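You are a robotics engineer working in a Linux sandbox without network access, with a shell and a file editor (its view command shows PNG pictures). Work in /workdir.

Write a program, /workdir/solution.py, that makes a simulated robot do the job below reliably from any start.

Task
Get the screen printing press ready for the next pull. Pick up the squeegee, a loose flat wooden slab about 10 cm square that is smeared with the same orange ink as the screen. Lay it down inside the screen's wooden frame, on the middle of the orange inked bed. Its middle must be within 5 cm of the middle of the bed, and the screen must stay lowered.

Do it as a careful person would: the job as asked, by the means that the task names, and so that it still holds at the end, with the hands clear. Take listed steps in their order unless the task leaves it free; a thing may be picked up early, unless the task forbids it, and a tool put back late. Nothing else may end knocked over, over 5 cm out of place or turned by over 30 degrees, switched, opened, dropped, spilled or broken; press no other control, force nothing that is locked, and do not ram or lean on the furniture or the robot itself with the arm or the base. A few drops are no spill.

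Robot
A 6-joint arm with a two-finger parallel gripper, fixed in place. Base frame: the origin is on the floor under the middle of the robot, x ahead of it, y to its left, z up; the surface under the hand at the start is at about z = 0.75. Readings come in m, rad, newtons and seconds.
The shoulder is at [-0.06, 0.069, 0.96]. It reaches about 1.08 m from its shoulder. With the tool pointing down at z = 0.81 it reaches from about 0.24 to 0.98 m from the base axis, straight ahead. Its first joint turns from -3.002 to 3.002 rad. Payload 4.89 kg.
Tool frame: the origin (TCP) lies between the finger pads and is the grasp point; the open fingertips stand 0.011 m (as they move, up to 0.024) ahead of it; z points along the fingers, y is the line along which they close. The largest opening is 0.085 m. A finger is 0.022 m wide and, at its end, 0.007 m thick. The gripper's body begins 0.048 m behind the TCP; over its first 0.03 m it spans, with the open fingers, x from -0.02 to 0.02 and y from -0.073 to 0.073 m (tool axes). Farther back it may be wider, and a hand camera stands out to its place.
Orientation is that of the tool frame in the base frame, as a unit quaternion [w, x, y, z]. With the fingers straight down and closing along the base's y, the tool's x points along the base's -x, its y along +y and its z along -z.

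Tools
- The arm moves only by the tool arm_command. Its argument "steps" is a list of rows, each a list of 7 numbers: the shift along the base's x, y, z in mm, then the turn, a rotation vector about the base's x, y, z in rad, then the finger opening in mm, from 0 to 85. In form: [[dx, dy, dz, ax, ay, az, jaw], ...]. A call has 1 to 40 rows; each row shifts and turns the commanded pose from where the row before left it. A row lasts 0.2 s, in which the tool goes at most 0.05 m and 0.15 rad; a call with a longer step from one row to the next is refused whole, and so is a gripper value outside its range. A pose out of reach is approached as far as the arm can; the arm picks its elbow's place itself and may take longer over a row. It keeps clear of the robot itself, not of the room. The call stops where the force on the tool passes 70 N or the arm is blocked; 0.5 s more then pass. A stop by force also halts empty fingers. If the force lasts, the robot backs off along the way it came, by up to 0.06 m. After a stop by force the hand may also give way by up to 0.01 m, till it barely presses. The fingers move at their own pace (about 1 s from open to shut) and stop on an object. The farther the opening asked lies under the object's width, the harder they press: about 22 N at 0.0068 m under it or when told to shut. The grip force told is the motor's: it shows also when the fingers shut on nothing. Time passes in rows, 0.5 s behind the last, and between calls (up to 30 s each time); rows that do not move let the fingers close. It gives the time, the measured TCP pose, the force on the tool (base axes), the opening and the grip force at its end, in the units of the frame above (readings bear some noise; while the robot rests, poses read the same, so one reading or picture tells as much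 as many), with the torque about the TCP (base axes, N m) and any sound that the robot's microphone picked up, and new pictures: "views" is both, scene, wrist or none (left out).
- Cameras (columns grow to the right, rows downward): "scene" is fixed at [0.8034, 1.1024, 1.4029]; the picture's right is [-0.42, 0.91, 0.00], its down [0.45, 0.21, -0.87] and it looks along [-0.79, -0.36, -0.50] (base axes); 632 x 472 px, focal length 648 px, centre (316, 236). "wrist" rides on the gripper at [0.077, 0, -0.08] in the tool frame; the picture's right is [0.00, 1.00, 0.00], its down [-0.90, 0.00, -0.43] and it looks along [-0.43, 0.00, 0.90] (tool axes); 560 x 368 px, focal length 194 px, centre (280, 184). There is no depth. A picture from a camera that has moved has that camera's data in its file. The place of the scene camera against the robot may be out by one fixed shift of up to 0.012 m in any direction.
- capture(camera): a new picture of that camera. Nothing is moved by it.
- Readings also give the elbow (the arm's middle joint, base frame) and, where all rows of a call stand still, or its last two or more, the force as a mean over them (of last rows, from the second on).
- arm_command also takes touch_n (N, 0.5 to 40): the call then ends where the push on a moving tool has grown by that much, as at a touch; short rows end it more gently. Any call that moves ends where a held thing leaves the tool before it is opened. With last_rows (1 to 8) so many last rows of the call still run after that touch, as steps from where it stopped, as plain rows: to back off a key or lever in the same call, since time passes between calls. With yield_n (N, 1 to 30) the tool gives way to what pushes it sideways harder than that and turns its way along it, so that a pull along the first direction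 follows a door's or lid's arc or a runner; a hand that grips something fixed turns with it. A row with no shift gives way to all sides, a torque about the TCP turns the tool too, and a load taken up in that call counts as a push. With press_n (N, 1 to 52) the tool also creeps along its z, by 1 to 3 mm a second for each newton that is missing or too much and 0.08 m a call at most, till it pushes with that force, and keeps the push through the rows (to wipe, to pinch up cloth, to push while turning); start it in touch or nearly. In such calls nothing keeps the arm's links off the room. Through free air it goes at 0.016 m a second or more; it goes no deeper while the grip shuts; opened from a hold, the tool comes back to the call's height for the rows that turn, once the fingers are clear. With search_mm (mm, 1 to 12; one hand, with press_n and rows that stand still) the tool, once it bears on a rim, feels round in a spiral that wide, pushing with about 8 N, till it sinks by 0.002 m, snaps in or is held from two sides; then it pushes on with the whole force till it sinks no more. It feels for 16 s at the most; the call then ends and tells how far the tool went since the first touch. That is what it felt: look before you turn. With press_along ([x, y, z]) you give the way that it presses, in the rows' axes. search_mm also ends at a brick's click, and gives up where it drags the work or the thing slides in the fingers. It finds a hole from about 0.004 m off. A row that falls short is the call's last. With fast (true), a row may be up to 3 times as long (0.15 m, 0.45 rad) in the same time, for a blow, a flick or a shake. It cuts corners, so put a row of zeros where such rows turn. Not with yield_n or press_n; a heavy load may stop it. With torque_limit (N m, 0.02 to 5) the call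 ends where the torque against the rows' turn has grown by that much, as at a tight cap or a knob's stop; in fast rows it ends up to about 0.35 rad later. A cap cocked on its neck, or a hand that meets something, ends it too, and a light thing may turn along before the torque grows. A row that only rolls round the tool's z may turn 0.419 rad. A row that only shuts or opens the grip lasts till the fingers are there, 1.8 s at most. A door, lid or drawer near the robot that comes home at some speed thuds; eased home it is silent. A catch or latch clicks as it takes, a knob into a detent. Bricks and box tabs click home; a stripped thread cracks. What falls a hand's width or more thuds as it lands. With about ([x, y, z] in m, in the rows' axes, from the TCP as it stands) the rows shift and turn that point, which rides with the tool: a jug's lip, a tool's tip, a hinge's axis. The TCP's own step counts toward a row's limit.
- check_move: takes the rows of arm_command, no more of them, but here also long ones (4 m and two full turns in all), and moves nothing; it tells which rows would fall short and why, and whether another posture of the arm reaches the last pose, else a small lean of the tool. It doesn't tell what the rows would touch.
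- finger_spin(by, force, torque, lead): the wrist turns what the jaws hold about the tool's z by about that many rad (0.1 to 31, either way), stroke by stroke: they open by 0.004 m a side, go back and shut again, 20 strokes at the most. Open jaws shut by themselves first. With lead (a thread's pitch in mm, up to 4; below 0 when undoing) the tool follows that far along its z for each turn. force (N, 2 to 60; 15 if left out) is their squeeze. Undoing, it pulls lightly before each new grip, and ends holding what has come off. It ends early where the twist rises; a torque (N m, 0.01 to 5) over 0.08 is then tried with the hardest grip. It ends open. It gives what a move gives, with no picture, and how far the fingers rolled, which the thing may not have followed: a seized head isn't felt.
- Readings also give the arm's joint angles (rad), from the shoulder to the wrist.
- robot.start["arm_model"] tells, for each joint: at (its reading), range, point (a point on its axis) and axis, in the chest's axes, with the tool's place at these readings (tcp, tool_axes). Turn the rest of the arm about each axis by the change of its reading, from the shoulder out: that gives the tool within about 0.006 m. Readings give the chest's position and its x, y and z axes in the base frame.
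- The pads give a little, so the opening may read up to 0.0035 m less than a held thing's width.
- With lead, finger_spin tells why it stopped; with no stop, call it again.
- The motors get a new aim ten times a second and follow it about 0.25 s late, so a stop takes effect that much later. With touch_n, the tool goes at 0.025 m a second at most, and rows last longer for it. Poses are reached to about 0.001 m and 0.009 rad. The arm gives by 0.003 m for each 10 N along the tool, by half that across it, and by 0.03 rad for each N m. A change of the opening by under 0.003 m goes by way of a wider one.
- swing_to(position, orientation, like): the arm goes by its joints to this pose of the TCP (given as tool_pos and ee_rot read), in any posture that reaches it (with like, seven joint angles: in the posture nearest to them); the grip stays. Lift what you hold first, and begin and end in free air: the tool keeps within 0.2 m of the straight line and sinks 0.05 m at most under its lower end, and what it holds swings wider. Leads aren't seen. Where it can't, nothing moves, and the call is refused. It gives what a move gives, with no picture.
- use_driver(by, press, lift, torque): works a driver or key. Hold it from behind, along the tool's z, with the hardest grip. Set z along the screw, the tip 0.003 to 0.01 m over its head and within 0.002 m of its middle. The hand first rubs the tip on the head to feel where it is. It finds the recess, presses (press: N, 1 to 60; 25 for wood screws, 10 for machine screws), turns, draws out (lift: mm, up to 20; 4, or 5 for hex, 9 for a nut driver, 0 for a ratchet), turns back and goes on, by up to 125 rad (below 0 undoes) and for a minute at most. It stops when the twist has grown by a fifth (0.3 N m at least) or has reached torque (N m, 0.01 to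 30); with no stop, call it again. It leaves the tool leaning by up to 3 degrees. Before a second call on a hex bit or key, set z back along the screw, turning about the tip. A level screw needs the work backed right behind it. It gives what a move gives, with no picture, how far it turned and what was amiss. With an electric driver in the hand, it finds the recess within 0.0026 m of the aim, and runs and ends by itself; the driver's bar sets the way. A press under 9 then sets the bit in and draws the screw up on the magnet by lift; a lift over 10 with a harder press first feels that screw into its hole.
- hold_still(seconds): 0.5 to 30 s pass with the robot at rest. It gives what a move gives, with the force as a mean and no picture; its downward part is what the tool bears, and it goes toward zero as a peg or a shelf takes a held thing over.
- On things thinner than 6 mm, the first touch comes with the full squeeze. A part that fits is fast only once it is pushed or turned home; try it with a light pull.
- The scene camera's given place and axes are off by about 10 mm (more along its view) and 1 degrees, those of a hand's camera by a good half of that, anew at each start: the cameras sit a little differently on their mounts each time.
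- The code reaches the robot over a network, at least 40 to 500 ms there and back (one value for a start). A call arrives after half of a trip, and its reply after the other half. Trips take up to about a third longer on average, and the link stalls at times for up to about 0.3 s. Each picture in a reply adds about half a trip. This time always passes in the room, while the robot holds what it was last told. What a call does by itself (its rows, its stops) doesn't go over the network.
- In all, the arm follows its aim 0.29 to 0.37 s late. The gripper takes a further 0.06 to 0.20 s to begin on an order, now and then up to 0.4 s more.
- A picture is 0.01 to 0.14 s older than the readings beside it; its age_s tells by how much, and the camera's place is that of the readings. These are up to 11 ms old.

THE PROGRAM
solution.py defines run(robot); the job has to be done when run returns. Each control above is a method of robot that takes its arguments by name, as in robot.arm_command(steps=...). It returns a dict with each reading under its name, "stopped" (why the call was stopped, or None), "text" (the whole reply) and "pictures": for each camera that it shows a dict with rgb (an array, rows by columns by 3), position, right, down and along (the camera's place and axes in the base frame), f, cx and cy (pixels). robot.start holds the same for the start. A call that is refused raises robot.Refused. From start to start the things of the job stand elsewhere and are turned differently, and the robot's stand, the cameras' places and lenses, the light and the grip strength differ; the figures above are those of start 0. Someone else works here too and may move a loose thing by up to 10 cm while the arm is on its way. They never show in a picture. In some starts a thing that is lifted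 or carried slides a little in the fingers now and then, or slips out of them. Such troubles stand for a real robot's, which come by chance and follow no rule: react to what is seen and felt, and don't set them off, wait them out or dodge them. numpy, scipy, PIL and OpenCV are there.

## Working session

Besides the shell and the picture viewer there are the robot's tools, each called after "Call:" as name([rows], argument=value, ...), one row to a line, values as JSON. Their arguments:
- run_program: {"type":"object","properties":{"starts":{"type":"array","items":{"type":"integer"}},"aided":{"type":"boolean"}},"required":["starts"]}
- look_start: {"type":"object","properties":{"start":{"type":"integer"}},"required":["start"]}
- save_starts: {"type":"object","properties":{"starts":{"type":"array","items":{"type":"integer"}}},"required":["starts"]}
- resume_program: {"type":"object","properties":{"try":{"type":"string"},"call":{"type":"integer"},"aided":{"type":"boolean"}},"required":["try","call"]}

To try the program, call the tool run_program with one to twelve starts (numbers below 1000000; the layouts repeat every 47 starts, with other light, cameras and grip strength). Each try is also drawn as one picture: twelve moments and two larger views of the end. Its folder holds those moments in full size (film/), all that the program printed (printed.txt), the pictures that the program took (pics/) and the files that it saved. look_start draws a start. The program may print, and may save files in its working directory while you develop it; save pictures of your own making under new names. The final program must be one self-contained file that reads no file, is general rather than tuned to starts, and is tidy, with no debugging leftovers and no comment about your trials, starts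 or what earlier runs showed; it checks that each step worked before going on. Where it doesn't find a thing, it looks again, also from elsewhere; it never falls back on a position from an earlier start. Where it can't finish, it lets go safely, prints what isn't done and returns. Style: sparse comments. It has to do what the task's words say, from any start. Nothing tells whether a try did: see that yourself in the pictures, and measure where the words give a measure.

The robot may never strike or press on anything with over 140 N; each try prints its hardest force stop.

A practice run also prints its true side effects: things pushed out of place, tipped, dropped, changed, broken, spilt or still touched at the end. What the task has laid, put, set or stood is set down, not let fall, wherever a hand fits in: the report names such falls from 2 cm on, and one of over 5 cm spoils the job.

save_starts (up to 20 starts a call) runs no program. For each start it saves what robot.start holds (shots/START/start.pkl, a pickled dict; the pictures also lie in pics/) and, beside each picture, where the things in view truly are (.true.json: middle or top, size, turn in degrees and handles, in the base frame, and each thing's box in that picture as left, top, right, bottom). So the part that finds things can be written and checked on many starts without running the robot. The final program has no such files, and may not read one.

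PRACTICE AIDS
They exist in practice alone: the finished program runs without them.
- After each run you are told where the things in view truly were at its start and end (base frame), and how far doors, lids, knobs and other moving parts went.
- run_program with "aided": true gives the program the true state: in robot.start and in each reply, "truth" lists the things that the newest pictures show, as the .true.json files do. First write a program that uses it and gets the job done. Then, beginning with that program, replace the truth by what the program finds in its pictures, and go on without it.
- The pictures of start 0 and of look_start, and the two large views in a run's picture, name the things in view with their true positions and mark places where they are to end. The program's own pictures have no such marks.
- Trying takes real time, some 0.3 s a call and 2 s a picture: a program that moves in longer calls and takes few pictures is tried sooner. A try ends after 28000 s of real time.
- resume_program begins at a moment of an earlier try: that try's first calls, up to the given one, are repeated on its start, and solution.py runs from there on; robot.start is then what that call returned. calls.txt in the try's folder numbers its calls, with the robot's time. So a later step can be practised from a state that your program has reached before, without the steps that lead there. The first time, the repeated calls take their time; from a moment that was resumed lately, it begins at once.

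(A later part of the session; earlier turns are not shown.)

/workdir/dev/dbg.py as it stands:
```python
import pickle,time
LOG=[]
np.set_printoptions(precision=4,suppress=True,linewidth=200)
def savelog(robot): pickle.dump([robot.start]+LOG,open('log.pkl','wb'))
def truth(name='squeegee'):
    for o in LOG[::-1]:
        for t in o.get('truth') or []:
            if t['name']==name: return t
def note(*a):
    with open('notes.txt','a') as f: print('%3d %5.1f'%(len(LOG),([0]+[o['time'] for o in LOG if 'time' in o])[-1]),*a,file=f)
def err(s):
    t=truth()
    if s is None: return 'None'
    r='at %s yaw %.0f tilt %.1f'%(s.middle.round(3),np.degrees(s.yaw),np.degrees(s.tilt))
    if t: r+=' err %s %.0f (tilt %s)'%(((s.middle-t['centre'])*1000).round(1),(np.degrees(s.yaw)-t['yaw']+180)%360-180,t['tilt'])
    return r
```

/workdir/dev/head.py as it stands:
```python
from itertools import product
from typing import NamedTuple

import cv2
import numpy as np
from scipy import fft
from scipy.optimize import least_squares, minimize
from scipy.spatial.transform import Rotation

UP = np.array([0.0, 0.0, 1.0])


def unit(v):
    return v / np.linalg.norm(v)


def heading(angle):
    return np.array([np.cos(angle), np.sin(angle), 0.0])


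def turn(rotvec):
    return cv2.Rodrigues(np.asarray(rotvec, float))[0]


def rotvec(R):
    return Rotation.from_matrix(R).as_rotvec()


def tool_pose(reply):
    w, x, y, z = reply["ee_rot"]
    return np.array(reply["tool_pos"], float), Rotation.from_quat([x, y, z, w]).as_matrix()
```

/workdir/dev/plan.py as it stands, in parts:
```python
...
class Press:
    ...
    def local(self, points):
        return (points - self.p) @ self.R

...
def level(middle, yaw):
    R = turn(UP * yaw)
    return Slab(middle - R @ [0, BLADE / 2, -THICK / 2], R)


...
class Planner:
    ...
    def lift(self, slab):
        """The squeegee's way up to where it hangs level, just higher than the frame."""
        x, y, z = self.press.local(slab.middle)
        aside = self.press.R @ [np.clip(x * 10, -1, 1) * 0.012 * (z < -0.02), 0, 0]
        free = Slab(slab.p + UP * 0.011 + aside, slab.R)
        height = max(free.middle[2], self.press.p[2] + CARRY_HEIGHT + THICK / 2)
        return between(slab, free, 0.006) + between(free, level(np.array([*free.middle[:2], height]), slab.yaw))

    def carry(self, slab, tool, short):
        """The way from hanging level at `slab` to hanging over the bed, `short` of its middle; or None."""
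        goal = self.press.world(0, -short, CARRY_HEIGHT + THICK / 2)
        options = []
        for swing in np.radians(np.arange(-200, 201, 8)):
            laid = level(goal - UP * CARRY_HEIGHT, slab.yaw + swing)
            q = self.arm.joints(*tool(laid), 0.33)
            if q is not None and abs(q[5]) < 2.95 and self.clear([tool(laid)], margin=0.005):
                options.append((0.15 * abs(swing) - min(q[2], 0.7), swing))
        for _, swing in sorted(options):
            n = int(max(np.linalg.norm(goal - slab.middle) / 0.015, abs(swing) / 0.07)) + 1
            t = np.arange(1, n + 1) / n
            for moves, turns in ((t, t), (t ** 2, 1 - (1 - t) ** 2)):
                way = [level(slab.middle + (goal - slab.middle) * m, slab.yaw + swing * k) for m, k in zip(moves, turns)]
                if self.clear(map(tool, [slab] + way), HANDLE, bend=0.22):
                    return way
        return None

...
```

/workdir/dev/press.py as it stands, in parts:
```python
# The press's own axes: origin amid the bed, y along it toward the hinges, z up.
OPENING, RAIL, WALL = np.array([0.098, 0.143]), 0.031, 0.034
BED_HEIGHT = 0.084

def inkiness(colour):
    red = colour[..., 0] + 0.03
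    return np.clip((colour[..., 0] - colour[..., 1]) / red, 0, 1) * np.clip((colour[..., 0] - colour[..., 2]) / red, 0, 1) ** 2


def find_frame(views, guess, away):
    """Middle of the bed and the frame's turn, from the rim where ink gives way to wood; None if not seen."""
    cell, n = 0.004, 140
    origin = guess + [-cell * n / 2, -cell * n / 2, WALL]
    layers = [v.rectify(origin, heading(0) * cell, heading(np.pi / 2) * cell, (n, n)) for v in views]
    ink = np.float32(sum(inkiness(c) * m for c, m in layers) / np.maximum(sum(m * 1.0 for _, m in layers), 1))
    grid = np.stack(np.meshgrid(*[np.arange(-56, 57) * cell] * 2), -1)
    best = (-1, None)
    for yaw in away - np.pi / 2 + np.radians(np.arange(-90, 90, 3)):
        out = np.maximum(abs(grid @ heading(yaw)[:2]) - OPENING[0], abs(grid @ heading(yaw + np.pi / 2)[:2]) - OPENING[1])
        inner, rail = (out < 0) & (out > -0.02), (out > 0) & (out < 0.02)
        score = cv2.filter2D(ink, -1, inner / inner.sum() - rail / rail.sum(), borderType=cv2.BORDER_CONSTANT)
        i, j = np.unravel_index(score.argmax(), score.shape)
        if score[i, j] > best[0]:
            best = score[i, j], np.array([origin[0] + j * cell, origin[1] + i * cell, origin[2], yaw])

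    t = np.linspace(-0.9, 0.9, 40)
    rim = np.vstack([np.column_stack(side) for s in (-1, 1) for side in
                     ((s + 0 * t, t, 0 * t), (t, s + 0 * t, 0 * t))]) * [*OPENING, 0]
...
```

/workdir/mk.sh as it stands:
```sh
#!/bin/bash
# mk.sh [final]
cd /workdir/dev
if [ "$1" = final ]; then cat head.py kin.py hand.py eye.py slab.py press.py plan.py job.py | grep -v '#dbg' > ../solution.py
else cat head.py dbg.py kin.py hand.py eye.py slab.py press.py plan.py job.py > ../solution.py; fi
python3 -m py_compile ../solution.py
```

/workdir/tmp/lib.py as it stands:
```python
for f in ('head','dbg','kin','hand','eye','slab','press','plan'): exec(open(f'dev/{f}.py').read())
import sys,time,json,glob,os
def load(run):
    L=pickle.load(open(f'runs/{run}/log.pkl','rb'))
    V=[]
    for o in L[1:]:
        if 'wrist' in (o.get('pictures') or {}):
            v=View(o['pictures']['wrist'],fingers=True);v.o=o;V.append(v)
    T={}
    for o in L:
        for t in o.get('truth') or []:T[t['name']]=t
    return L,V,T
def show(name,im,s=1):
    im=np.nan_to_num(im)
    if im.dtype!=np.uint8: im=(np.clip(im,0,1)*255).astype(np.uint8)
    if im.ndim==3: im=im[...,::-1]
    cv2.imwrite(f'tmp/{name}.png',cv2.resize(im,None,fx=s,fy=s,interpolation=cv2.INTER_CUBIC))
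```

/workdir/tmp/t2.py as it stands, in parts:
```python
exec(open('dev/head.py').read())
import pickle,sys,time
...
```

Call:
run_program(starts=[63,204,251,298])

```text
start 63: the program ran to its end; ended at 373 s after 108 calls; force stops 0; side effects: none; picture: runs/019_start63/film.png
truly, at the start (base frame, m): squeegee middle [0.13, 0.971, 0.857], turned -22.0 degrees; inked screen bed top [0.143, 1.056, 0.834], turned 0.0 degrees; foam offcut middle [-0.144, 0.635, 0.752]; flowered cloth middle [-0.212, 0.643, 0.753]; plastic sleeve middle [0.124, 0.798, 0.84]; plastic sleeve middle [0.124, 0.799, 0.84]; sleeve block middle [0.125, 0.8, 0.837], turned 2.0 degrees; sleeve block middle [0.124, 0.799, 0.832], turned 2.0 degrees
truly, at the end (base frame, m): squeegee middle [0.141, 1.054, 0.843], turned -87.0 degrees; inked screen bed top [0.143, 1.056, 0.834], turned 0.0 degrees; printing screen middle [0.145, 1.06, 0.85], turned to -0.0 degrees (shut 0.0, open 68.0); plastic sleeve middle [0.097, 0.853, 0.83]; plastic sleeve middle [0.124, 0.799, 0.84]; plastic sleeve middle [0.124, 0.798, 0.84]; sleeve block middle [0.125, 0.8, 0.837], turned 2.0 degrees; sleeve block middle [0.124, 0.799, 0.832], turned 2.0 degrees; sleeve block middle [0.122, 0.867, 0.753], turned 91.0 degrees; sleeve block middle [0.168, 0.868, 0.753], turned 90.0 degrees; sleeve block middle [0.076, 0.868, 0.753], turned 88.0 degrees; tin lid middle [-0.088, 1.178, 0.944], turned 12.0 degrees; knotted cover bag middle [0.378, 1.148, 0.897]; ink cup middle [0.373, 1.144, 0.854], turned 0.0 degrees; ink tin middle [-0.088, 1.178, 0.87], turned 12.0 degrees; plastic sleeve middle [0.363, 0.888, 0.759]
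truly, parts that move: printing screen turns from 0 (shut) to 68 (open) degrees: -0 at the start, -0 to -0 on the way, -0 at the end
The squeegee lies on the middle of the bed.

start 204: the program ran to its end; ended at 276 s after 86 calls; force stops 0; side effects: none; picture: runs/019_start204/film.png
truly, at the start (base frame, m): squeegee middle [0.13, 0.971, 0.857], turned -22.0 degrees; inked screen bed top [0.143, 1.056, 0.834], turned 0.0 degrees; plastic sleeve middle [0.124, 0.798, 0.84]; plastic sleeve middle [0.124, 0.799, 0.84]; sleeve block middle [0.125, 0.8, 0.837], turned 2.0 degrees; sleeve block middle [0.124, 0.799, 0.832], turned 2.0 degrees; foam offcut middle [-0.144, 0.635, 0.752]
truly, at the end (base frame, m): squeegee middle [0.144, 1.053, 0.843], turned -83.0 degrees; inked screen bed top [0.143, 1.056, 0.834], turned 0.0 degrees; printing screen middle [0.145, 1.06, 0.85], turned to -0.0 degrees (shut 0.0, open 68.0); plastic sleeve middle [0.097, 0.853, 0.83]; plastic sleeve middle [0.124, 0.799, 0.84]; plastic sleeve middle [0.124, 0.798, 0.84]; sleeve block middle [0.125, 0.8, 0.837], turned 2.0 degrees; sleeve block middle [0.124, 0.799, 0.832], turned 2.0 degrees; sleeve block middle [0.122, 0.867, 0.753], turned 91.0 degrees; sleeve block middle [0.168, 0.868, 0.753], turned 90.0 degrees; sleeve block middle [0.076, 0.868, 0.753], turned 88.0 degrees; tin lid middle [-0.088, 1.178, 0.944], turned 12.0 degrees; knotted cover bag middle [0.378, 1.148, 0.897]; ink cup middle [0.373, 1.144, 0.854], turned 0.0 degrees; plastic sleeve middle [0.363, 0.888, 0.759]; ink tin middle [-0.088, 1.178, 0.87], turned 12.0 degrees
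truly, parts that move: printing screen turns from 0 (shut) to 68 (open) degrees: -0 at the start, -0 to -0 on the way, -0 at the end
The squeegee lies on the middle of the bed.

start 251: the program ran to its end; ended at 280 s after 87 calls; force stops 0; side effects: none; picture: runs/019_start251/film.png
truly, at the start (base frame, m): squeegee middle [0.13, 0.971, 0.857], turned -22.0 degrees; inked screen bed top [0.143, 1.056, 0.834], turned 0.0 degrees; jar lid middle [0.576, 0.564, 0.813], turned 0.0 degrees; rubber band middle [0.531, 0.459, 0.751], turned 0.0 degrees; cord offcut middle [0.532, 0.511, 0.752]; pigment jar middle [0.576, 0.564, 0.784], turned 0.0 degrees; rubber band middle [0.6, 0.489, 0.755], turned 0.0 degrees; rubber band middle [0.599, 0.488, 0.751], turned 0.0 degrees; rubber band middle [0.601, 0.482, 0.752], turned 0.0 degrees; rubber band middle [0.605, 0.48, 0.754], turned 0.0 degrees; power lead middle [0.53, 0.619, 0.755]; bottle cap middle [0.703, 0.554, 0.89], turned -72.0 degrees; bottle cap middle [0.641, 0.556, 0.785], turned 0.0 degrees; cardboard disc middle [0.635, 0.522, 0.751], turned 0.0 degrees; small bottle middle [0.641, 0.556, 0.77], turned 0.0 degrees; masking tape wad middle [0.665, 0.432, 0.758], turned -25.0 degrees
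truly, at the end (base frame, m): squeegee middle [0.143, 1.056, 0.843], turned -78.0 degrees; inked screen bed top [0.143, 1.056, 0.834], turned 0.0 degrees; printing screen middle [0.145, 1.06, 0.85], turned to -0.0 degrees (shut 0.0, open 68.0); plastic sleeve middle [0.097, 0.853, 0.83]; plastic sleeve middle [0.124, 0.799, 0.84]; plastic sleeve middle [0.124, 0.798, 0.84]; sleeve block middle [0.125, 0.8, 0.837], turned 2.0 degrees; sleeve block middle [0.124, 0.799, 0.832], turned 2.0 degrees; sleeve block middle [0.122, 0.867, 0.753], turned 91.0 degrees; sleeve block middle [0.168, 0.868, 0.753], turned 90.0 degrees; sleeve block middle [0.076, 0.868, 0.753], turned 88.0 degrees; tin lid middle [-0.088, 1.178, 0.944], turned 12.0 degrees; knotted cover bag middle [0.378, 1.148, 0.897]; ink cup middle [0.373, 1.144, 0.854], turned 0.0 degrees; plastic sleeve middle [0.363, 0.888, 0.759]; ink tin middle [-0.088, 1.178, 0.87], turned 12.0 degrees
truly, parts that move: printing screen turns from 0 (shut) to 68 (open) degrees: -0 at the start, -0 to -0 on the way, -0 at the end
The squeegee lies on the middle of the bed.

start 298: the program ran to its end; ended at 274 s after 87 calls; force stops 0; side effects: none; picture: runs/019_start298/film.png
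truly, at the start (base frame, m): squeegee middle [0.13, 0.971, 0.857], turned -22.0 degrees; inked screen bed top [0.143, 1.056, 0.834], turned 0.0 degrees; rubber band middle [0.531, 0.459, 0.751], turned 0.0 degrees; jar lid middle [0.576, 0.564, 0.813], turned 0.0 degrees; cord offcut middle [0.532, 0.511, 0.752]; rubber band middle [0.6, 0.489, 0.755], turned 0.0 degrees; rubber band middle [0.599, 0.488, 0.751], turned 0.0 degrees; bottle cap middle [0.703, 0.554, 0.89], turned -72.0 degrees; pigment jar middle [0.576, 0.564, 0.784], turned 0.0 degrees
truly, at the end (base frame, m): squeegee middle [0.144, 1.055, 0.843], turned -87.0 degrees; inked screen bed top [0.143, 1.056, 0.834], turned 0.0 degrees; printing screen middle [0.145, 1.06, 0.85], turned to -0.0 degrees (shut 0.0, open 68.0); plastic sleeve middle [0.097, 0.853, 0.83]; plastic sleeve middle [0.124, 0.799, 0.84]; plastic sleeve middle [0.124, 0.798, 0.84]; sleeve block middle [0.125, 0.8, 0.837], turned 2.0 degrees; sleeve block middle [0.124, 0.799, 0.832], turned 2.0 degrees; sleeve block middle [0.122, 0.867, 0.753], turned 91.0 degrees; sleeve block middle [0.168, 0.868, 0.753], turned 90.0 degrees; sleeve block middle [0.076, 0.868, 0.753], turned 88.0 degrees; tin lid middle [-0.088, 1.178, 0.944], turned 12.0 degrees; knotted cover bag middle [0.378, 1.148, 0.897]; ink cup middle [0.373, 1.144, 0.854], turned 0.0 degrees; ink tin middle [-0.088, 1.178, 0.87], turned 12.0 degrees; plastic sleeve middle [0.363, 0.888, 0.759]
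truly, parts that move: printing screen turns from 0 (shut) to 68 (open) degrees: -0 at the start, -0 to -0 on the way, -0 at the end
The squeegee lies on the middle of the bed.
```

```bash
cd /workdir; cp solution.py tmp/sol_v4_dev.py; ./mk.sh final && wc solution.py && grep -nE 'note\(|LOG|dbg|truth|pickle|open\(' solution.py; awk 'length>120{print FILENAME": "FNR": "length}' solution.py; python3 -m pyflakes solution.py 2>&1 | head; python3 -m pycodestyle --max-line-length=120 solution.py 2>&1 | head; python3 - <<'E'
import ast,collections,re
s=open('/workdir/solution.py').read(); t=ast.parse(s)
names=collections.Counter(re.findall(r'[A-Za-z_]\w*',s))
for n in ast.walk(t):
    if isinstance(n,(ast.FunctionDef,ast.ClassDef)) and names[n.name]<2 and not n.name.startswith('__'): print('unused def',n.name)
    if isinstance(n,ast.Name) and isinstance(n.ctx,ast.Store) and names[n.id]<2: print('unused',n.id,n.lineno)
    if isinstance(n,ast.Attribute) and isinstance(n.ctx,ast.Store) and names[n.attr]<2: print('unused attr',n.attr,n.lineno)
    if isinstance(n,(ast.Import,ast.ImportFrom)):
        for a in n.names:
            if names[a.asname or a.name]<2: print('unused import',a.name)
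for f in ast.walk(t):
    if isinstance(f,ast.FunctionDef):
        st={n.id for n in ast.walk(f) if isinstance(n,ast.Name) and isinstance(n.ctx,ast.Store)}|{a.arg for a in f.args.args}
        ld={n.id for n in ast.walk(f) if isinstance(n,ast.Name) and isinstance(n.ctx,ast.Load)}
        if st-ld-{'_','self'}: print(f.name,st-ld-{'_','self'})
E
grep -n '#' solution.py
```

```text
  997  5949 46388 solution.py
solution.py: 412: 127
solution.py: 424: 122
solution.py: 621: 121
python3.13: No module named pyflakes
python3.13: No module named pycodestyle
unused def run
unused RAIL 406
lift {'y'}
163:# Half of what the open gripper hides in a wrist picture, in focal lengths from its centre.
240:# The squeegee's own axes: origin amid the handle's upper face, y toward the blade, z up.
242:# How thickly that face is smeared with ink, 2 mm to a digit, the blade's side last.
405:# The press's own axes: origin amid the bed, y along it toward the hinges, z up.
455:# Blocks (x from, to, y from, to, top) in the press's axes: table, platen, bed, rails, sleeves.
460:# Room left for the tall things behind and beside the press.
710:# Azimuth and lean in degrees; so varied that the pictures also give the camera's mount.
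712:# Spots around the bed, in the press's axes, from above which the squeegee is looked for.
745:            # A shoulder that leans back would swing the elbow into the robot's body.
841:        # Found again at the very place doubted before: then glare or shade spoils this picture.
```

```bash
cd /workdir && python3 - <<'E'
def sub(f,a,b):
    s=open(f).read(); assert s.count(a)==1,(f,a,s.count(a)); open(f,'w').write(s.replace(a,b))
sub('dev/press.py','OPENING, RAIL, WALL = np.array([0.098, 0.143]), 0.031, 0.034\n','OPENING = np.array([0.098, 0.143])\nWALL = 0.034\n')
sub('dev/press.py','''    red = colour[..., 0] + 0.03
    return np.clip((colour[..., 0] - colour[..., 1]) / red, 0, 1) * np.clip((colour[..., 0] - colour[..., 2]) / red, 0, 1) ** 2
''','''    red, green, blue = np.moveaxis(colour, -1, 0)
    return np.clip((red - green) / (red + 0.03), 0, 1) * np.clip((red - blue) / (red + 0.03), 0, 1) ** 2
''')
sub('dev/press.py','''        out = np.maximum(abs(grid @ heading(yaw)[:2]) - OPENING[0], abs(grid @ heading(yaw + np.pi / 2)[:2]) - OPENING[1])
''','''        out = (abs(grid @ turn(UP * yaw)[:2, :2]) - OPENING).max(-1)
''')
sub('dev/plan.py','''                way = [level(slab.middle + (goal - slab.middle) * m, slab.yaw + swing * k) for m, k in zip(moves, turns)]
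''','''                way = [level(slab.middle + (goal - slab.middle) * m, slab.yaw + swing * k)
                       for m, k in zip(moves, turns)]
''')
sub('dev/plan.py','x, y, z = self.press.local(slab.middle)\n        aside','x, _, z = self.press.local(slab.middle)\n        aside')
s=open('dev/head.py').read()
open('dev/head.py','w').write('''"""Lays the squeegee on the middle of the screen's inked bed.

The wrist camera finds the frame by its rim and the squeegee by its ink smears. The bed lies near the end of
the arm's reach, so the hand leans, and it first turns a squeegee that it can't grip as it lies."""
'''+s)
E
grep -n RAIL dev/*.py tmp/lib.py; ./mk.sh final && awk 'length>120{print FILENAME": "FNR": "length}' solution.py; sed -n 1,16p solution.py; sed -n 700,722p solution.py; tail -45 solution.py
```

```text
"""Lays the squeegee on the middle of the screen's inked bed.

The wrist camera finds the frame by its rim and the squeegee by its ink smears. The bed lies near the end of
the arm's reach, so the hand leans, and it first turns a squeegee that it can't grip as it lies."""
from itertools import product
from typing import NamedTuple

import cv2
import numpy as np
from scipy import fft
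from scipy.optimize import least_squares, minimize
from scipy.spatial.transform import Rotation

UP = np.array([0.0, 0.0, 1.0])


                out = unit(R[:, 2] * [1, 1, 0])
                standoff = 0.014 + 0.012 * abs(out @ push)
                p, _ = touching(spot - standoff * push - 0.004 * out - 0.012 * ez, R, 0)
                poses = [(p + push * t, R) for t in np.arange(0, far + 0.007, 0.003)]
                if out @ push > -0.1 and self.clear([above(slab, R)] + poses, 0):
                    return Shift(0, poses, press=0)
        return None

    def shift(self, slab):
        x, y, _ = self.press.local(slab.middle)
        on_bed = abs(x) < OPENING[0] and abs(y) < OPENING[1] and slab.bottom < self.press.p[2] + 0.01
        return (on_bed and self.drag(slab)) or self.poke(slab)


TABLE = 0.75
SQUEEZE = HANDLE - 0.01
# Azimuth and lean in degrees; so varied that the pictures also give the camera's mount.
SURVEY = [(-25, 38), (-65, 30), (-120, 8), (120, 8), (60, 30), (15, 30)]
# Spots around the bed, in the press's axes, from above which the squeegee is looked for.
SEARCH = [(0.1, -0.19), (0, -0.02), (0.28, -0.17), (-0.12, -0.22), (0.2, -0.38), (-0.05, -0.42), (-0.3, -0.12)]


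def ink_patch(picture):
            self.unload()
            self.let_go()
        q = self.hand.angles()
        self.hand.travel(q, q - [0, 0.12, 0, 0, 0, 0])

    def lies_ready(self, slab):
        x, y, z = self.press.local(slab.middle)
        return np.hypot(x, y) < 0.035 and abs(z - THICK / 2) < 0.006 and slab.tilt < 0.1

    def do(self):
        """None once the squeegee is seen lying on the middle of the bed; else what went wrong."""
        if not self.find_press():
            return "the screen's frame wasn't found"
        last, laid = None, False
        for _ in range(14):
            slab, views = self.locate(last)
            if slab is None:
                return "the squeegee wasn't found"
            last = slab.p
            if laid and self.lies_ready(slab):
                return None
            laid = False
            plan = self.planner.transfer(slab)
            if plan:
                grip, way = plan
                slab = self.pick(slab, views, grip)
                if slab:
                    laid = self.transfer(slab, way)
                    last = np.array([*self.hand.p[:2], self.press.p[2] + THICK])
                continue
            shift = self.planner.shift(slab)
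            if shift is None:
                return "the squeegee lies where the fingers can't get at it"
            self.nudge(slab, views, shift)
        return "the squeegee couldn't be laid on the middle of the bed"


def run(robot):
    job = Job(robot)
    try:
        trouble = job.do()
    except robot.Refused as refusal:
        trouble = f"a move was refused ({refusal})"
    job.withdraw()
    print(f"Not done: {trouble}." if trouble else "The squeegee lies on the middle of the bed.")
```

Call:
run_program(starts=[30,31,32,33,34,35,36,37,38,39])

```text
start 30: the program ran to its end; ended at 149 s after 44 calls; force stops 0; side effects: none; picture: runs/020_start30/film.png
truly, at the start (base frame, m): squeegee middle [0.259, 0.852, 0.877], turned -9.0 degrees; inked screen bed top [0.193, 1.006, 0.834], turned 0.0 degrees; foam offcut middle [-0.094, 0.585, 0.752]; plastic sleeve middle [0.174, 0.748, 0.84]; plastic sleeve middle [0.174, 0.749, 0.84]; sleeve block middle [0.175, 0.75, 0.837], turned 2.0 degrees; sleeve block middle [0.174, 0.749, 0.832], turned 2.0 degrees
truly, at the end (base frame, m): squeegee middle [0.193, 1.006, 0.843], turned -88.0 degrees; inked screen bed top [0.193, 1.006, 0.834], turned 0.0 degrees; printing screen middle [0.195, 1.01, 0.85], turned to -0.0 degrees (shut 0.0, open 68.0); plastic sleeve middle [0.147, 0.803, 0.83]; plastic sleeve middle [0.174, 0.749, 0.84]; plastic sleeve middle [0.174, 0.748, 0.84]; sleeve block middle [0.175, 0.75, 0.837], turned 2.0 degrees; sleeve block middle [0.174, 0.749, 0.832], turned 2.0 degrees; sleeve block middle [0.172, 0.817, 0.753], turned 91.0 degrees; sleeve block middle [0.218, 0.818, 0.753], turned 90.0 degrees; sleeve block middle [0.126, 0.818, 0.753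], turned 88.0 degrees; tin lid middle [-0.038, 1.128, 0.944], turned 12.0 degrees; knotted cover bag middle [0.428, 1.098, 0.897]; ink tin middle [-0.038, 1.128, 0.87], turned 12.0 degrees; ink cup middle [0.423, 1.094, 0.854], turned 0.0 degrees; plastic sleeve middle [0.413, 0.838, 0.759]
truly, parts that move: printing screen turns from 0 (shut) to 68 (open) degrees: -0 at the start, -0 to -0 on the way, -0 at the end
The squeegee lies on the middle of the bed.

start 31: the program ran to its end; ended at 229 s after 68 calls; force stops 0; side effects: none; picture: runs/020_start31/film.png
truly, at the start (base frame, m): squeegee middle [0.231, 0.859, 0.865], turned -45.0 degrees; inked screen bed top [0.093, 1.056, 0.834], turned 0.0 degrees; plastic sleeve middle [0.074, 0.798, 0.84]; plastic sleeve middle [0.074, 0.799, 0.84]; sleeve block middle [0.075, 0.8, 0.837], turned 2.0 degrees; sleeve block middle [0.074, 0.799, 0.832], turned 2.0 degrees; foam offcut middle [-0.194, 0.635, 0.752]; plastic sleeve middle [0.047, 0.853, 0.83]; flowered cloth middle [-0.262, 0.643, 0.753]
truly, at the end (base frame, m): squeegee middle [0.093, 1.055, 0.843], turned -84.0 degrees; inked screen bed top [0.093, 1.056, 0.834], turned 0.0 degrees; printing screen middle [0.095, 1.06, 0.85], turned to -0.0 degrees (shut 0.0, open 68.0); plastic sleeve middle [0.047, 0.853, 0.83]; plastic sleeve middle [0.074, 0.799, 0.84]; plastic sleeve middle [0.074, 0.798, 0.84]; sleeve block middle [0.075, 0.8, 0.837], turned 2.0 degrees; sleeve block middle [0.074, 0.799, 0.832], turned 2.0 degrees; sleeve block middle [0.072, 0.867, 0.753], turned 91.0 degrees; sleeve block middle [0.118, 0.868, 0.753], turned 90.0 degrees; sleeve block middle [0.026, 0.868, 0.753], turned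 88.0 degrees; tin lid middle [-0.138, 1.178, 0.944], turned 12.0 degrees; knotted cover bag middle [0.328, 1.148, 0.897]; ink cup middle [0.323, 1.144, 0.854], turned 0.0 degrees; plastic sleeve middle [0.313, 0.888, 0.759]; plastic sleeve middle [0.319, 0.895, 0.759]
truly, parts that move: printing screen turns from 0 (shut) to 68 (open) degrees: -0 at the start, -0 to -0 on the way, -0 at the end
The squeegee lies on the middle of the bed.

start 32: the program ran to its end; ended at 146 s after 45 calls; force stops 0; side effects: none; picture: runs/020_start32/film.png
truly, at the start (base frame, m): squeegee middle [0.211, 0.835, 0.877], turned -111.0 degrees; inked screen bed top [0.143, 1.006, 0.834], turned 0.0 degrees; cloth scrap middle [-0.308, 0.476, 0.751]; flowered cloth middle [-0.212, 0.593, 0.753]; foam offcut middle [-0.144, 0.585, 0.752]
truly, at the end (base frame, m): squeegee middle [0.143, 0.986, 0.843], turned -112.0 degrees; inked screen bed top [0.143, 1.006, 0.834], turned 0.0 degrees; printing screen middle [0.145, 1.01, 0.85], turned to -0.0 degrees (shut 0.0, open 68.0); plastic sleeve middle [0.097, 0.803, 0.83]; plastic sleeve middle [0.124, 0.749, 0.84]; plastic sleeve middle [0.124, 0.748, 0.84]; sleeve block middle [0.125, 0.75, 0.837], turned 2.0 degrees; sleeve block middle [0.124, 0.749, 0.832], turned 2.0 degrees; knotted cover bag middle [0.378, 1.098, 0.897]; sleeve block middle [0.168, 0.818, 0.753], turned 90.0 degrees; sleeve block middle [0.122, 0.817, 0.753], turned 91.0 degrees; ink cup middle [0.373, 1.094, 0.854], turned 0.0 degrees; sleeve block middle [0.076, 0.818, 0.753], turned 88.0 degrees; plastic sleeve middle [0.363, 0.838, 0.759]; plastic sleeve middle [0.369, 0.845, 0.759]; sleeve block middle [0.37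, 0.856, 0.754], turned -96.0 degrees
truly, parts that move: printing screen turns from 0 (shut) to 68 (open) degrees: -0 at the start, -0 to -0 on the way, -0 at the end
The squeegee lies on the middle of the bed.

start 33: the program ran to its end; ended at 140 s after 45 calls; force stops 0; side effects: none; picture: runs/020_start33/film.png
truly, at the start (base frame, m): squeegee middle [0.267, 0.831, 0.877], turned 112.0 degrees; inked screen bed top [0.193, 1.006, 0.834], turned 0.0 degrees; plastic sleeve middle [0.174, 0.748, 0.84]; plastic sleeve middle [0.174, 0.749, 0.84]; sleeve block middle [0.175, 0.75, 0.837], turned 2.0 degrees; sleeve block middle [0.174, 0.749, 0.832], turned 2.0 degrees; plastic sleeve middle [0.147, 0.803, 0.83]
truly, at the end (base frame, m): squeegee middle [0.193, 1.004, 0.843], turned 88.0 degrees; inked screen bed top [0.193, 1.006, 0.834], turned 0.0 degrees; printing screen middle [0.195, 1.01, 0.85], turned to -0.0 degrees (shut 0.0, open 68.0); plastic sleeve middle [0.147, 0.803, 0.83]; plastic sleeve middle [0.174, 0.749, 0.84]; plastic sleeve middle [0.174, 0.748, 0.84]; sleeve block middle [0.175, 0.75, 0.837], turned 2.0 degrees; sleeve block middle [0.174, 0.749, 0.832], turned 2.0 degrees; sleeve block middle [0.172, 0.817, 0.753], turned 91.0 degrees; sleeve block middle [0.218, 0.818, 0.753], turned 90.0 degrees; sleeve block middle [0.126, 0.818, 0.753], turned 88.0 degrees; tin lid middle [-0.038, 1.128, 0.944], turned 12.0 degrees; knotted cover bag middle [0.428, 1.098, 0.897]; ink cup middle [0.423, 1.094, 0.854], turned 0.0 degrees; plastic sleeve middle [0.413, 0.838, 0.759]; plastic sleeve middle [0.419, 0.845, 0.759]
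truly, parts that move: printing screen turns from 0 (shut) to 68 (open) degrees: -0 at the start, -0 to -0 on the way, -0 at the end
The squeegee lies on the middle of the bed.

start 34: the program ran to its end; ended at 164 s after 46 calls; force stops 0; side effects: none; picture: runs/020_start34/film.png
truly, at the start (base frame, m): squeegee middle [0.255, 0.893, 0.877], turned 129.0 degrees; inked screen bed top [0.143, 1.056, 0.834], turned 0.0 degrees; jar lid middle [0.576, 0.564, 0.813], turned 0.0 degrees; rubber band middle [0.531, 0.459, 0.751], turned 0.0 degrees; bottle cap middle [0.703, 0.554, 0.89], turned -72.0 degrees; cord offcut middle [0.532, 0.511, 0.752]; pigment jar middle [0.576, 0.564, 0.784], turned 0.0 degrees; rubber band middle [0.599, 0.488, 0.751], turned 0.0 degrees; masking tape wad middle [0.665, 0.432, 0.758], turned -25.0 degrees; bottle cap middle [0.641, 0.556, 0.785], turned 0.0 degrees
truly, at the end (base frame, m): squeegee middle [0.143, 1.055, 0.843], turned 97.0 degrees; inked screen bed top [0.143, 1.056, 0.834], turned 0.0 degrees; printing screen middle [0.145, 1.06, 0.85], turned to -0.0 degrees (shut 0.0, open 68.0); plastic sleeve middle [0.097, 0.853, 0.83]; plastic sleeve middle [0.124, 0.799, 0.84]; plastic sleeve middle [0.124, 0.798, 0.84]; sleeve block middle [0.125, 0.8, 0.837], turned 2.0 degrees; sleeve block middle [0.124, 0.799, 0.832], turned 2.0 degrees; sleeve block middle [0.168, 0.868, 0.753], turned 90.0 degrees; sleeve block middle [0.122, 0.867, 0.753], turned 91.0 degrees; sleeve block middle [0.076, 0.868, 0.753], turned 88.0 degrees; knotted cover bag middle [0.378, 1.148, 0.897]; tin lid middle [-0.088, 1.178, 0.944], turned 12.0 degrees; ink cup middle [0.373, 1.144, 0.854], turned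 0.0 degrees; plastic sleeve middle [0.363, 0.888, 0.759]; plastic sleeve middle [0.369, 0.895, 0.759]
truly, parts that move: printing screen turns from 0 (shut) to 68 (open) degrees: -0 at the start, -0 to -0 on the way, -0 at the end
The squeegee lies on the middle of the bed.

start 35: the program ran to its end; ended at 141 s after 45 calls; force stops 0; side effects: none; picture: runs/020_start35/film.png
truly, at the start (base frame, m): squeegee middle [0.111, 0.936, 0.843], turned -107.0 degrees; inked screen bed top [0.093, 1.006, 0.834], turned 0.0 degrees; plastic sleeve middle [0.074, 0.748, 0.84]; plastic sleeve middle [0.074, 0.749, 0.84]; sleeve block middle [0.075, 0.75, 0.837], turned 2.0 degrees; sleeve block middle [0.074, 0.749, 0.832], turned 2.0 degrees; plastic sleeve middle [0.047, 0.803, 0.83]; lead connector middle [0.339, 0.688, 0.755], turned -175.0 degrees; sleeve block middle [0.118, 0.818, 0.753], turned 90.0 degrees; sleeve block middle [0.072, 0.817, 0.753], turned 91.0 degrees; sleeve block middle [0.026, 0.818, 0.753], turned 88.0 degrees
truly, at the end (base frame, m): squeegee middle [0.094, 1.004, 0.843], turned -107.0 degrees; inked screen bed top [0.093, 1.006, 0.834], turned 0.0 degrees; printing screen middle [0.095, 1.01, 0.85], turned to -0.0 degrees (shut 0.0, open 68.0); plastic sleeve middle [0.047, 0.803, 0.83]; plastic sleeve middle [0.074, 0.749, 0.84]; plastic sleeve middle [0.074, 0.748, 0.84]; sleeve block middle [0.075, 0.75, 0.837], turned 2.0 degrees; sleeve block middle [0.074, 0.749, 0.832], turned 2.0 degrees; knotted cover bag middle [0.328, 1.098, 0.897]; ink cup middle [0.323, 1.094, 0.854], turned 0.0 degrees; sleeve block middle [0.118, 0.818, 0.753], turned 90.0 degrees; sleeve block middle [0.072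, 0.817, 0.753], turned 91.0 degrees; plastic sleeve middle [0.313, 0.838, 0.759]; plastic sleeve middle [0.319, 0.845, 0.759]; sleeve block middle [0.026, 0.818, 0.753], turned 88.0 degrees; sleeve block middle [0.32, 0.856, 0.754], turned -96.0 degrees
truly, parts that move: printing screen turns from 0 (shut) to 68 (open) degrees: -0 at the start, -0 to -0 on the way, -0 at the end
The squeegee lies on the middle of the bed.

start 36: the program ran to its end; ended at 162 s after 46 calls; force stops 0; side effects: none; picture: runs/020_start36/film.png
truly, at the start (base frame, m): squeegee middle [0.237, 0.803, 0.861], turned -69.0 degrees; inked screen bed top [0.093, 1.006, 0.834], turned 0.0 degrees; bottle cap middle [0.653, 0.504, 0.89], turned -72.0 degrees; jar lid middle [0.526, 0.514, 0.813], turned 0.0 degrees; rubber band middle [0.481, 0.409, 0.751], turned 0.0 degrees; rubber band middle [0.555, 0.43, 0.754], turned 0.0 degrees; rubber band middle [0.55, 0.439, 0.755], turned 0.0 degrees; pigment jar middle [0.526, 0.514, 0.784], turned 0.0 degrees; cord offcut middle [0.482, 0.461, 0.752]; rubber band middle [0.551, 0.432, 0.752], turned 0.0 degrees; rubber band middle [0.549, 0.438, 0.751], turned 0.0 degrees; bottle cap middle [0.591, 0.506, 0.785], turned 0.0 degrees; bottle cap middle [0.695, 0.572, 0.89], turned -72.0 degrees; masking tape wad middle [0.615, 0.382, 0.758], turned -25.0 degrees; ink bottle middle [0.653, 0.504, 0.822], turned -72.0 degrees; cardboard disc middle [0.61, 0.433, 0.751], turned 0.0 degrees
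truly, at the end (base frame, m): squeegee middle [0.094, 1.004, 0.843], turned -76.0 degrees; inked screen bed top [0.093, 1.006, 0.834], turned 0.0 degrees; printing screen middle [0.095, 1.01, 0.85], turned to -0.0 degrees (shut 0.0, open 68.0); plastic sleeve middle [0.047, 0.803, 0.83]; plastic sleeve middle [0.072, 0.749, 0.84]; plastic sleeve middle [0.072, 0.748, 0.84]; sleeve block middle [0.075, 0.75, 0.837], turned 2.0 degrees; sleeve block middle [0.074, 0.749, 0.832], turned 2.0 degrees; sleeve block middle [0.072, 0.817, 0.753], turned 91.0 degrees; sleeve block middle [0.118, 0.818, 0.753], turned 90.0 degrees; sleeve block middle [0.026, 0.818, 0.753], turned 88.0 degrees; tin lid middle [-0.138, 1.128, 0.944], turned 12.0 degrees; knotted cover bag middle [0.328, 1.098, 0.897]; ink cup middle [0.323, 1.094, 0.854], turned 0.0 degrees; plastic sleeve middle [0.313, 0.838, 0.759]; plastic sleeve middle [0.319, 0.845, 0.759]
truly, parts that move: printing screen turns from 0 (shut) to 68 (open) degrees: -0 at the start, -0 to -0 on the way, -0 at the end
The squeegee lies on the middle of the bed.

start 37: the program ran to its end; ended at 162 s after 45 calls; force stops 0; side effects: none; picture: runs/020_start37/film.png
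truly, at the start (base frame, m): squeegee middle [0.294, 0.911, 0.877], turned -89.0 degrees; inked screen bed top [0.193, 1.056, 0.834], turned 0.0 degrees
truly, at the end (base frame, m): squeegee middle [0.194, 1.055, 0.843], turned -89.0 degrees; inked screen bed top [0.193, 1.056, 0.834], turned 0.0 degrees; printing screen middle [0.195, 1.06, 0.85], turned to -0.0 degrees (shut 0.0, open 68.0); plastic sleeve middle [0.147, 0.853, 0.83]; plastic sleeve middle [0.174, 0.799, 0.84]; plastic sleeve middle [0.174, 0.798, 0.84]; sleeve block middle [0.175, 0.8, 0.837], turned 2.0 degrees; sleeve block middle [0.174, 0.799, 0.832], turned 2.0 degrees; sleeve block middle [0.172, 0.867, 0.753], turned 91.0 degrees; sleeve block middle [0.218, 0.868, 0.753], turned 90.0 degrees; sleeve block middle [0.126, 0.868, 0.753], turned 88.0 degrees; tin lid middle [-0.038, 1.178, 0.944], turned 12.0 degrees; knotted cover bag middle [0.428, 1.148, 0.897]; ink tin middle [-0.038, 1.178, 0.87], turned 12.0 degrees; ink cup middle [0.423, 1.144, 0.854], turned 0.0 degrees; plastic sleeve middle [0.413, 0.888, 0.759]
truly, parts that move: printing screen turns from 0 (shut) to 68 (open) degrees: -0 at the start, -0 to -0 on the way, -0 at the end
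The squeegee lies on the middle of the bed.

start 38: the program ran to its end; ended at 153 s after 46 calls; force stops 0; side effects: none; picture: runs/020_start38/film.png
truly, at the start (base frame, m): squeegee middle [0.28, 0.89, 0.877], turned -62.0 degrees; inked screen bed top [0.193, 1.056, 0.834], turned 0.0 degrees; cloth scrap middle [-0.258, 0.526, 0.751]; flowered cloth middle [-0.162, 0.643, 0.753]; foam offcut middle [-0.094, 0.635, 0.752]
truly, at the end (base frame, m): squeegee middle [0.194, 1.053, 0.843], turned -86.0 degrees; inked screen bed top [0.193, 1.056, 0.834], turned 0.0 degrees; printing screen middle [0.195, 1.06, 0.85], turned to -0.0 degrees (shut 0.0, open 68.0); plastic sleeve middle [0.147, 0.853, 0.83]; plastic sleeve middle [0.174, 0.799, 0.84]; plastic sleeve middle [0.174, 0.798, 0.84]; sleeve block middle [0.175, 0.8, 0.837], turned 2.0 degrees; sleeve block middle [0.174, 0.799, 0.832], turned 2.0 degrees; sleeve block middle [0.172, 0.867, 0.753], turned 91.0 degrees; sleeve block middle [0.218, 0.868, 0.753], turned 90.0 degrees; sleeve block middle [0.126, 0.868, 0.753], turned 88.0 degrees; tin lid middle [-0.038, 1.178, 0.944], turned 12.0 degrees; knotted cover bag middle [0.428, 1.148, 0.897]; ink cup middle [0.423, 1.144, 0.854], turned 0.0 degrees; ink tin middle [-0.038, 1.178, 0.87], turned 12.0 degrees; plastic sleeve middle [0.413, 0.888, 0.759]
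truly, parts that move: printing screen turns from 0 (shut) to 68 (open) degrees: -0 at the start, -0 to -0 on the way, -0 at the end
The squeegee lies on the middle of the bed.

start 39: the program ran to its end; ended at 141 s after 45 calls; force stops 0; side effects: none; picture: runs/020_start39/film.png
truly, at the start (base frame, m): squeegee middle [0.141, 0.841, 0.877], turned -40.0 degrees; inked screen bed top [0.093, 1.006, 0.834], turned 0.0 degrees; plastic sleeve middle [0.074, 0.748, 0.84]; plastic sleeve middle [0.074, 0.749, 0.84]; sleeve block middle [0.075, 0.75, 0.837], turned 2.0 degrees; sleeve block middle [0.074, 0.749, 0.832], turned 2.0 degrees; plastic sleeve middle [0.047, 0.803, 0.83]; lead connector middle [0.339, 0.688, 0.755], turned -175.0 degrees
truly, at the end (base frame, m): squeegee middle [0.094, 1.004, 0.843], turned -80.0 degrees; inked screen bed top [0.093, 1.006, 0.834], turned 0.0 degrees; printing screen middle [0.095, 1.01, 0.85], turned to -0.0 degrees (shut 0.0, open 68.0); plastic sleeve middle [0.047, 0.803, 0.83]; plastic sleeve middle [0.074, 0.749, 0.84]; plastic sleeve middle [0.074, 0.748, 0.84]; sleeve block middle [0.075, 0.75, 0.837], turned 2.0 degrees; sleeve block middle [0.074, 0.749, 0.832], turned 2.0 degrees; sleeve block middle [0.072, 0.817, 0.753], turned 91.0 degrees; sleeve block middle [0.118, 0.818, 0.753], turned 90.0 degrees; sleeve block middle [0.026, 0.818, 0.753], turned 88.0 degrees; tin lid middle [-0.138, 1.128, 0.944], turned 12.0 degrees; knotted cover bag middle [0.328, 1.098, 0.897]; ink cup middle [0.323, 1.094, 0.854], turned 0.0 degrees; plastic sleeve middle [0.313, 0.838, 0.759]; plastic sleeve middle [0.319, 0.845, 0.759]
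truly, parts that move: printing screen turns from 0 (shut) to 68 (open) degrees: -0 at the start, -0 to -0 on the way, -0 at the end
The squeegee lies on the middle of the bed.
```

```bash
cd /workdir && cp solution.py tmp/sol_final1.py; grep -c . runs/020_start31/calls.txt; sed -n 20,50p runs/020_start31/calls.txt | tr '\n' ';'; ls runs/020_start31 runs/020_start31/pics | tr '\n' ' '
```

```text
68
20 68.9 s arm_command;21 69.0 s capture;22 97.2 s arm_command;23 99.5 s arm_command;24 99.6 s capture;25 102.7 s arm_command;26 105.0 s arm_command;27 106.7 s arm_command;28 109.7 s arm_command;29 109.8 s capture;30 114.1 s arm_command;31 114.1 s capture;32 117.0 s arm_command;33 119.3 s arm_command;34 121.0 s arm_command;35 122.8 s arm_command;36 131.6 s arm_command;37 134.3 s arm_command;38 134.4 s capture;39 144.2 s arm_command;40 146.6 s arm_command;41 146.7 s capture;42 155.7 s arm_command;43 158.0 s arm_command;44 158.1 s capture;45 167.7 s arm_command;46 170.6 s arm_command;47 170.6 s capture;48 173.7 s arm_command;49 175.9 s arm_command;50 177.7 s arm_command;runs/020_start31: calls.txt film film.png pics printed.txt solution.py  runs/020_start31/pics: 000_scene.json 000_scene.png 000_wrist.json 000_wrist.png 003_wrist.json 003_wrist.png 005_wrist.json 005_wrist.png 008_wrist.json 008_wrist.png 011_wrist.json 011_wrist.png 013_wrist.json 013_wrist.png 016_wrist.json 016_wrist.png 020_wrist.json 020_wrist.png 024_wrist.json 024_wrist.png 028_wrist.json 028_wrist.png 032_wrist.json 032_wrist.png 039_wrist.json 039_wrist.png 041_wrist.json 041_wrist.png 050_wrist.json 050_wrist.png 054_wrist.json 054_wrist.png 058_wrist.json 058_wrist.png 062_wrist.json 062_wrist.png 068_wrist.json 068_wrist.png 070_wrist.json 070_wrist.png 079_wrist.json 079_wrist.png 083_wrist.json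 083_wrist.png 087_wrist.json 087_wrist.png 
```

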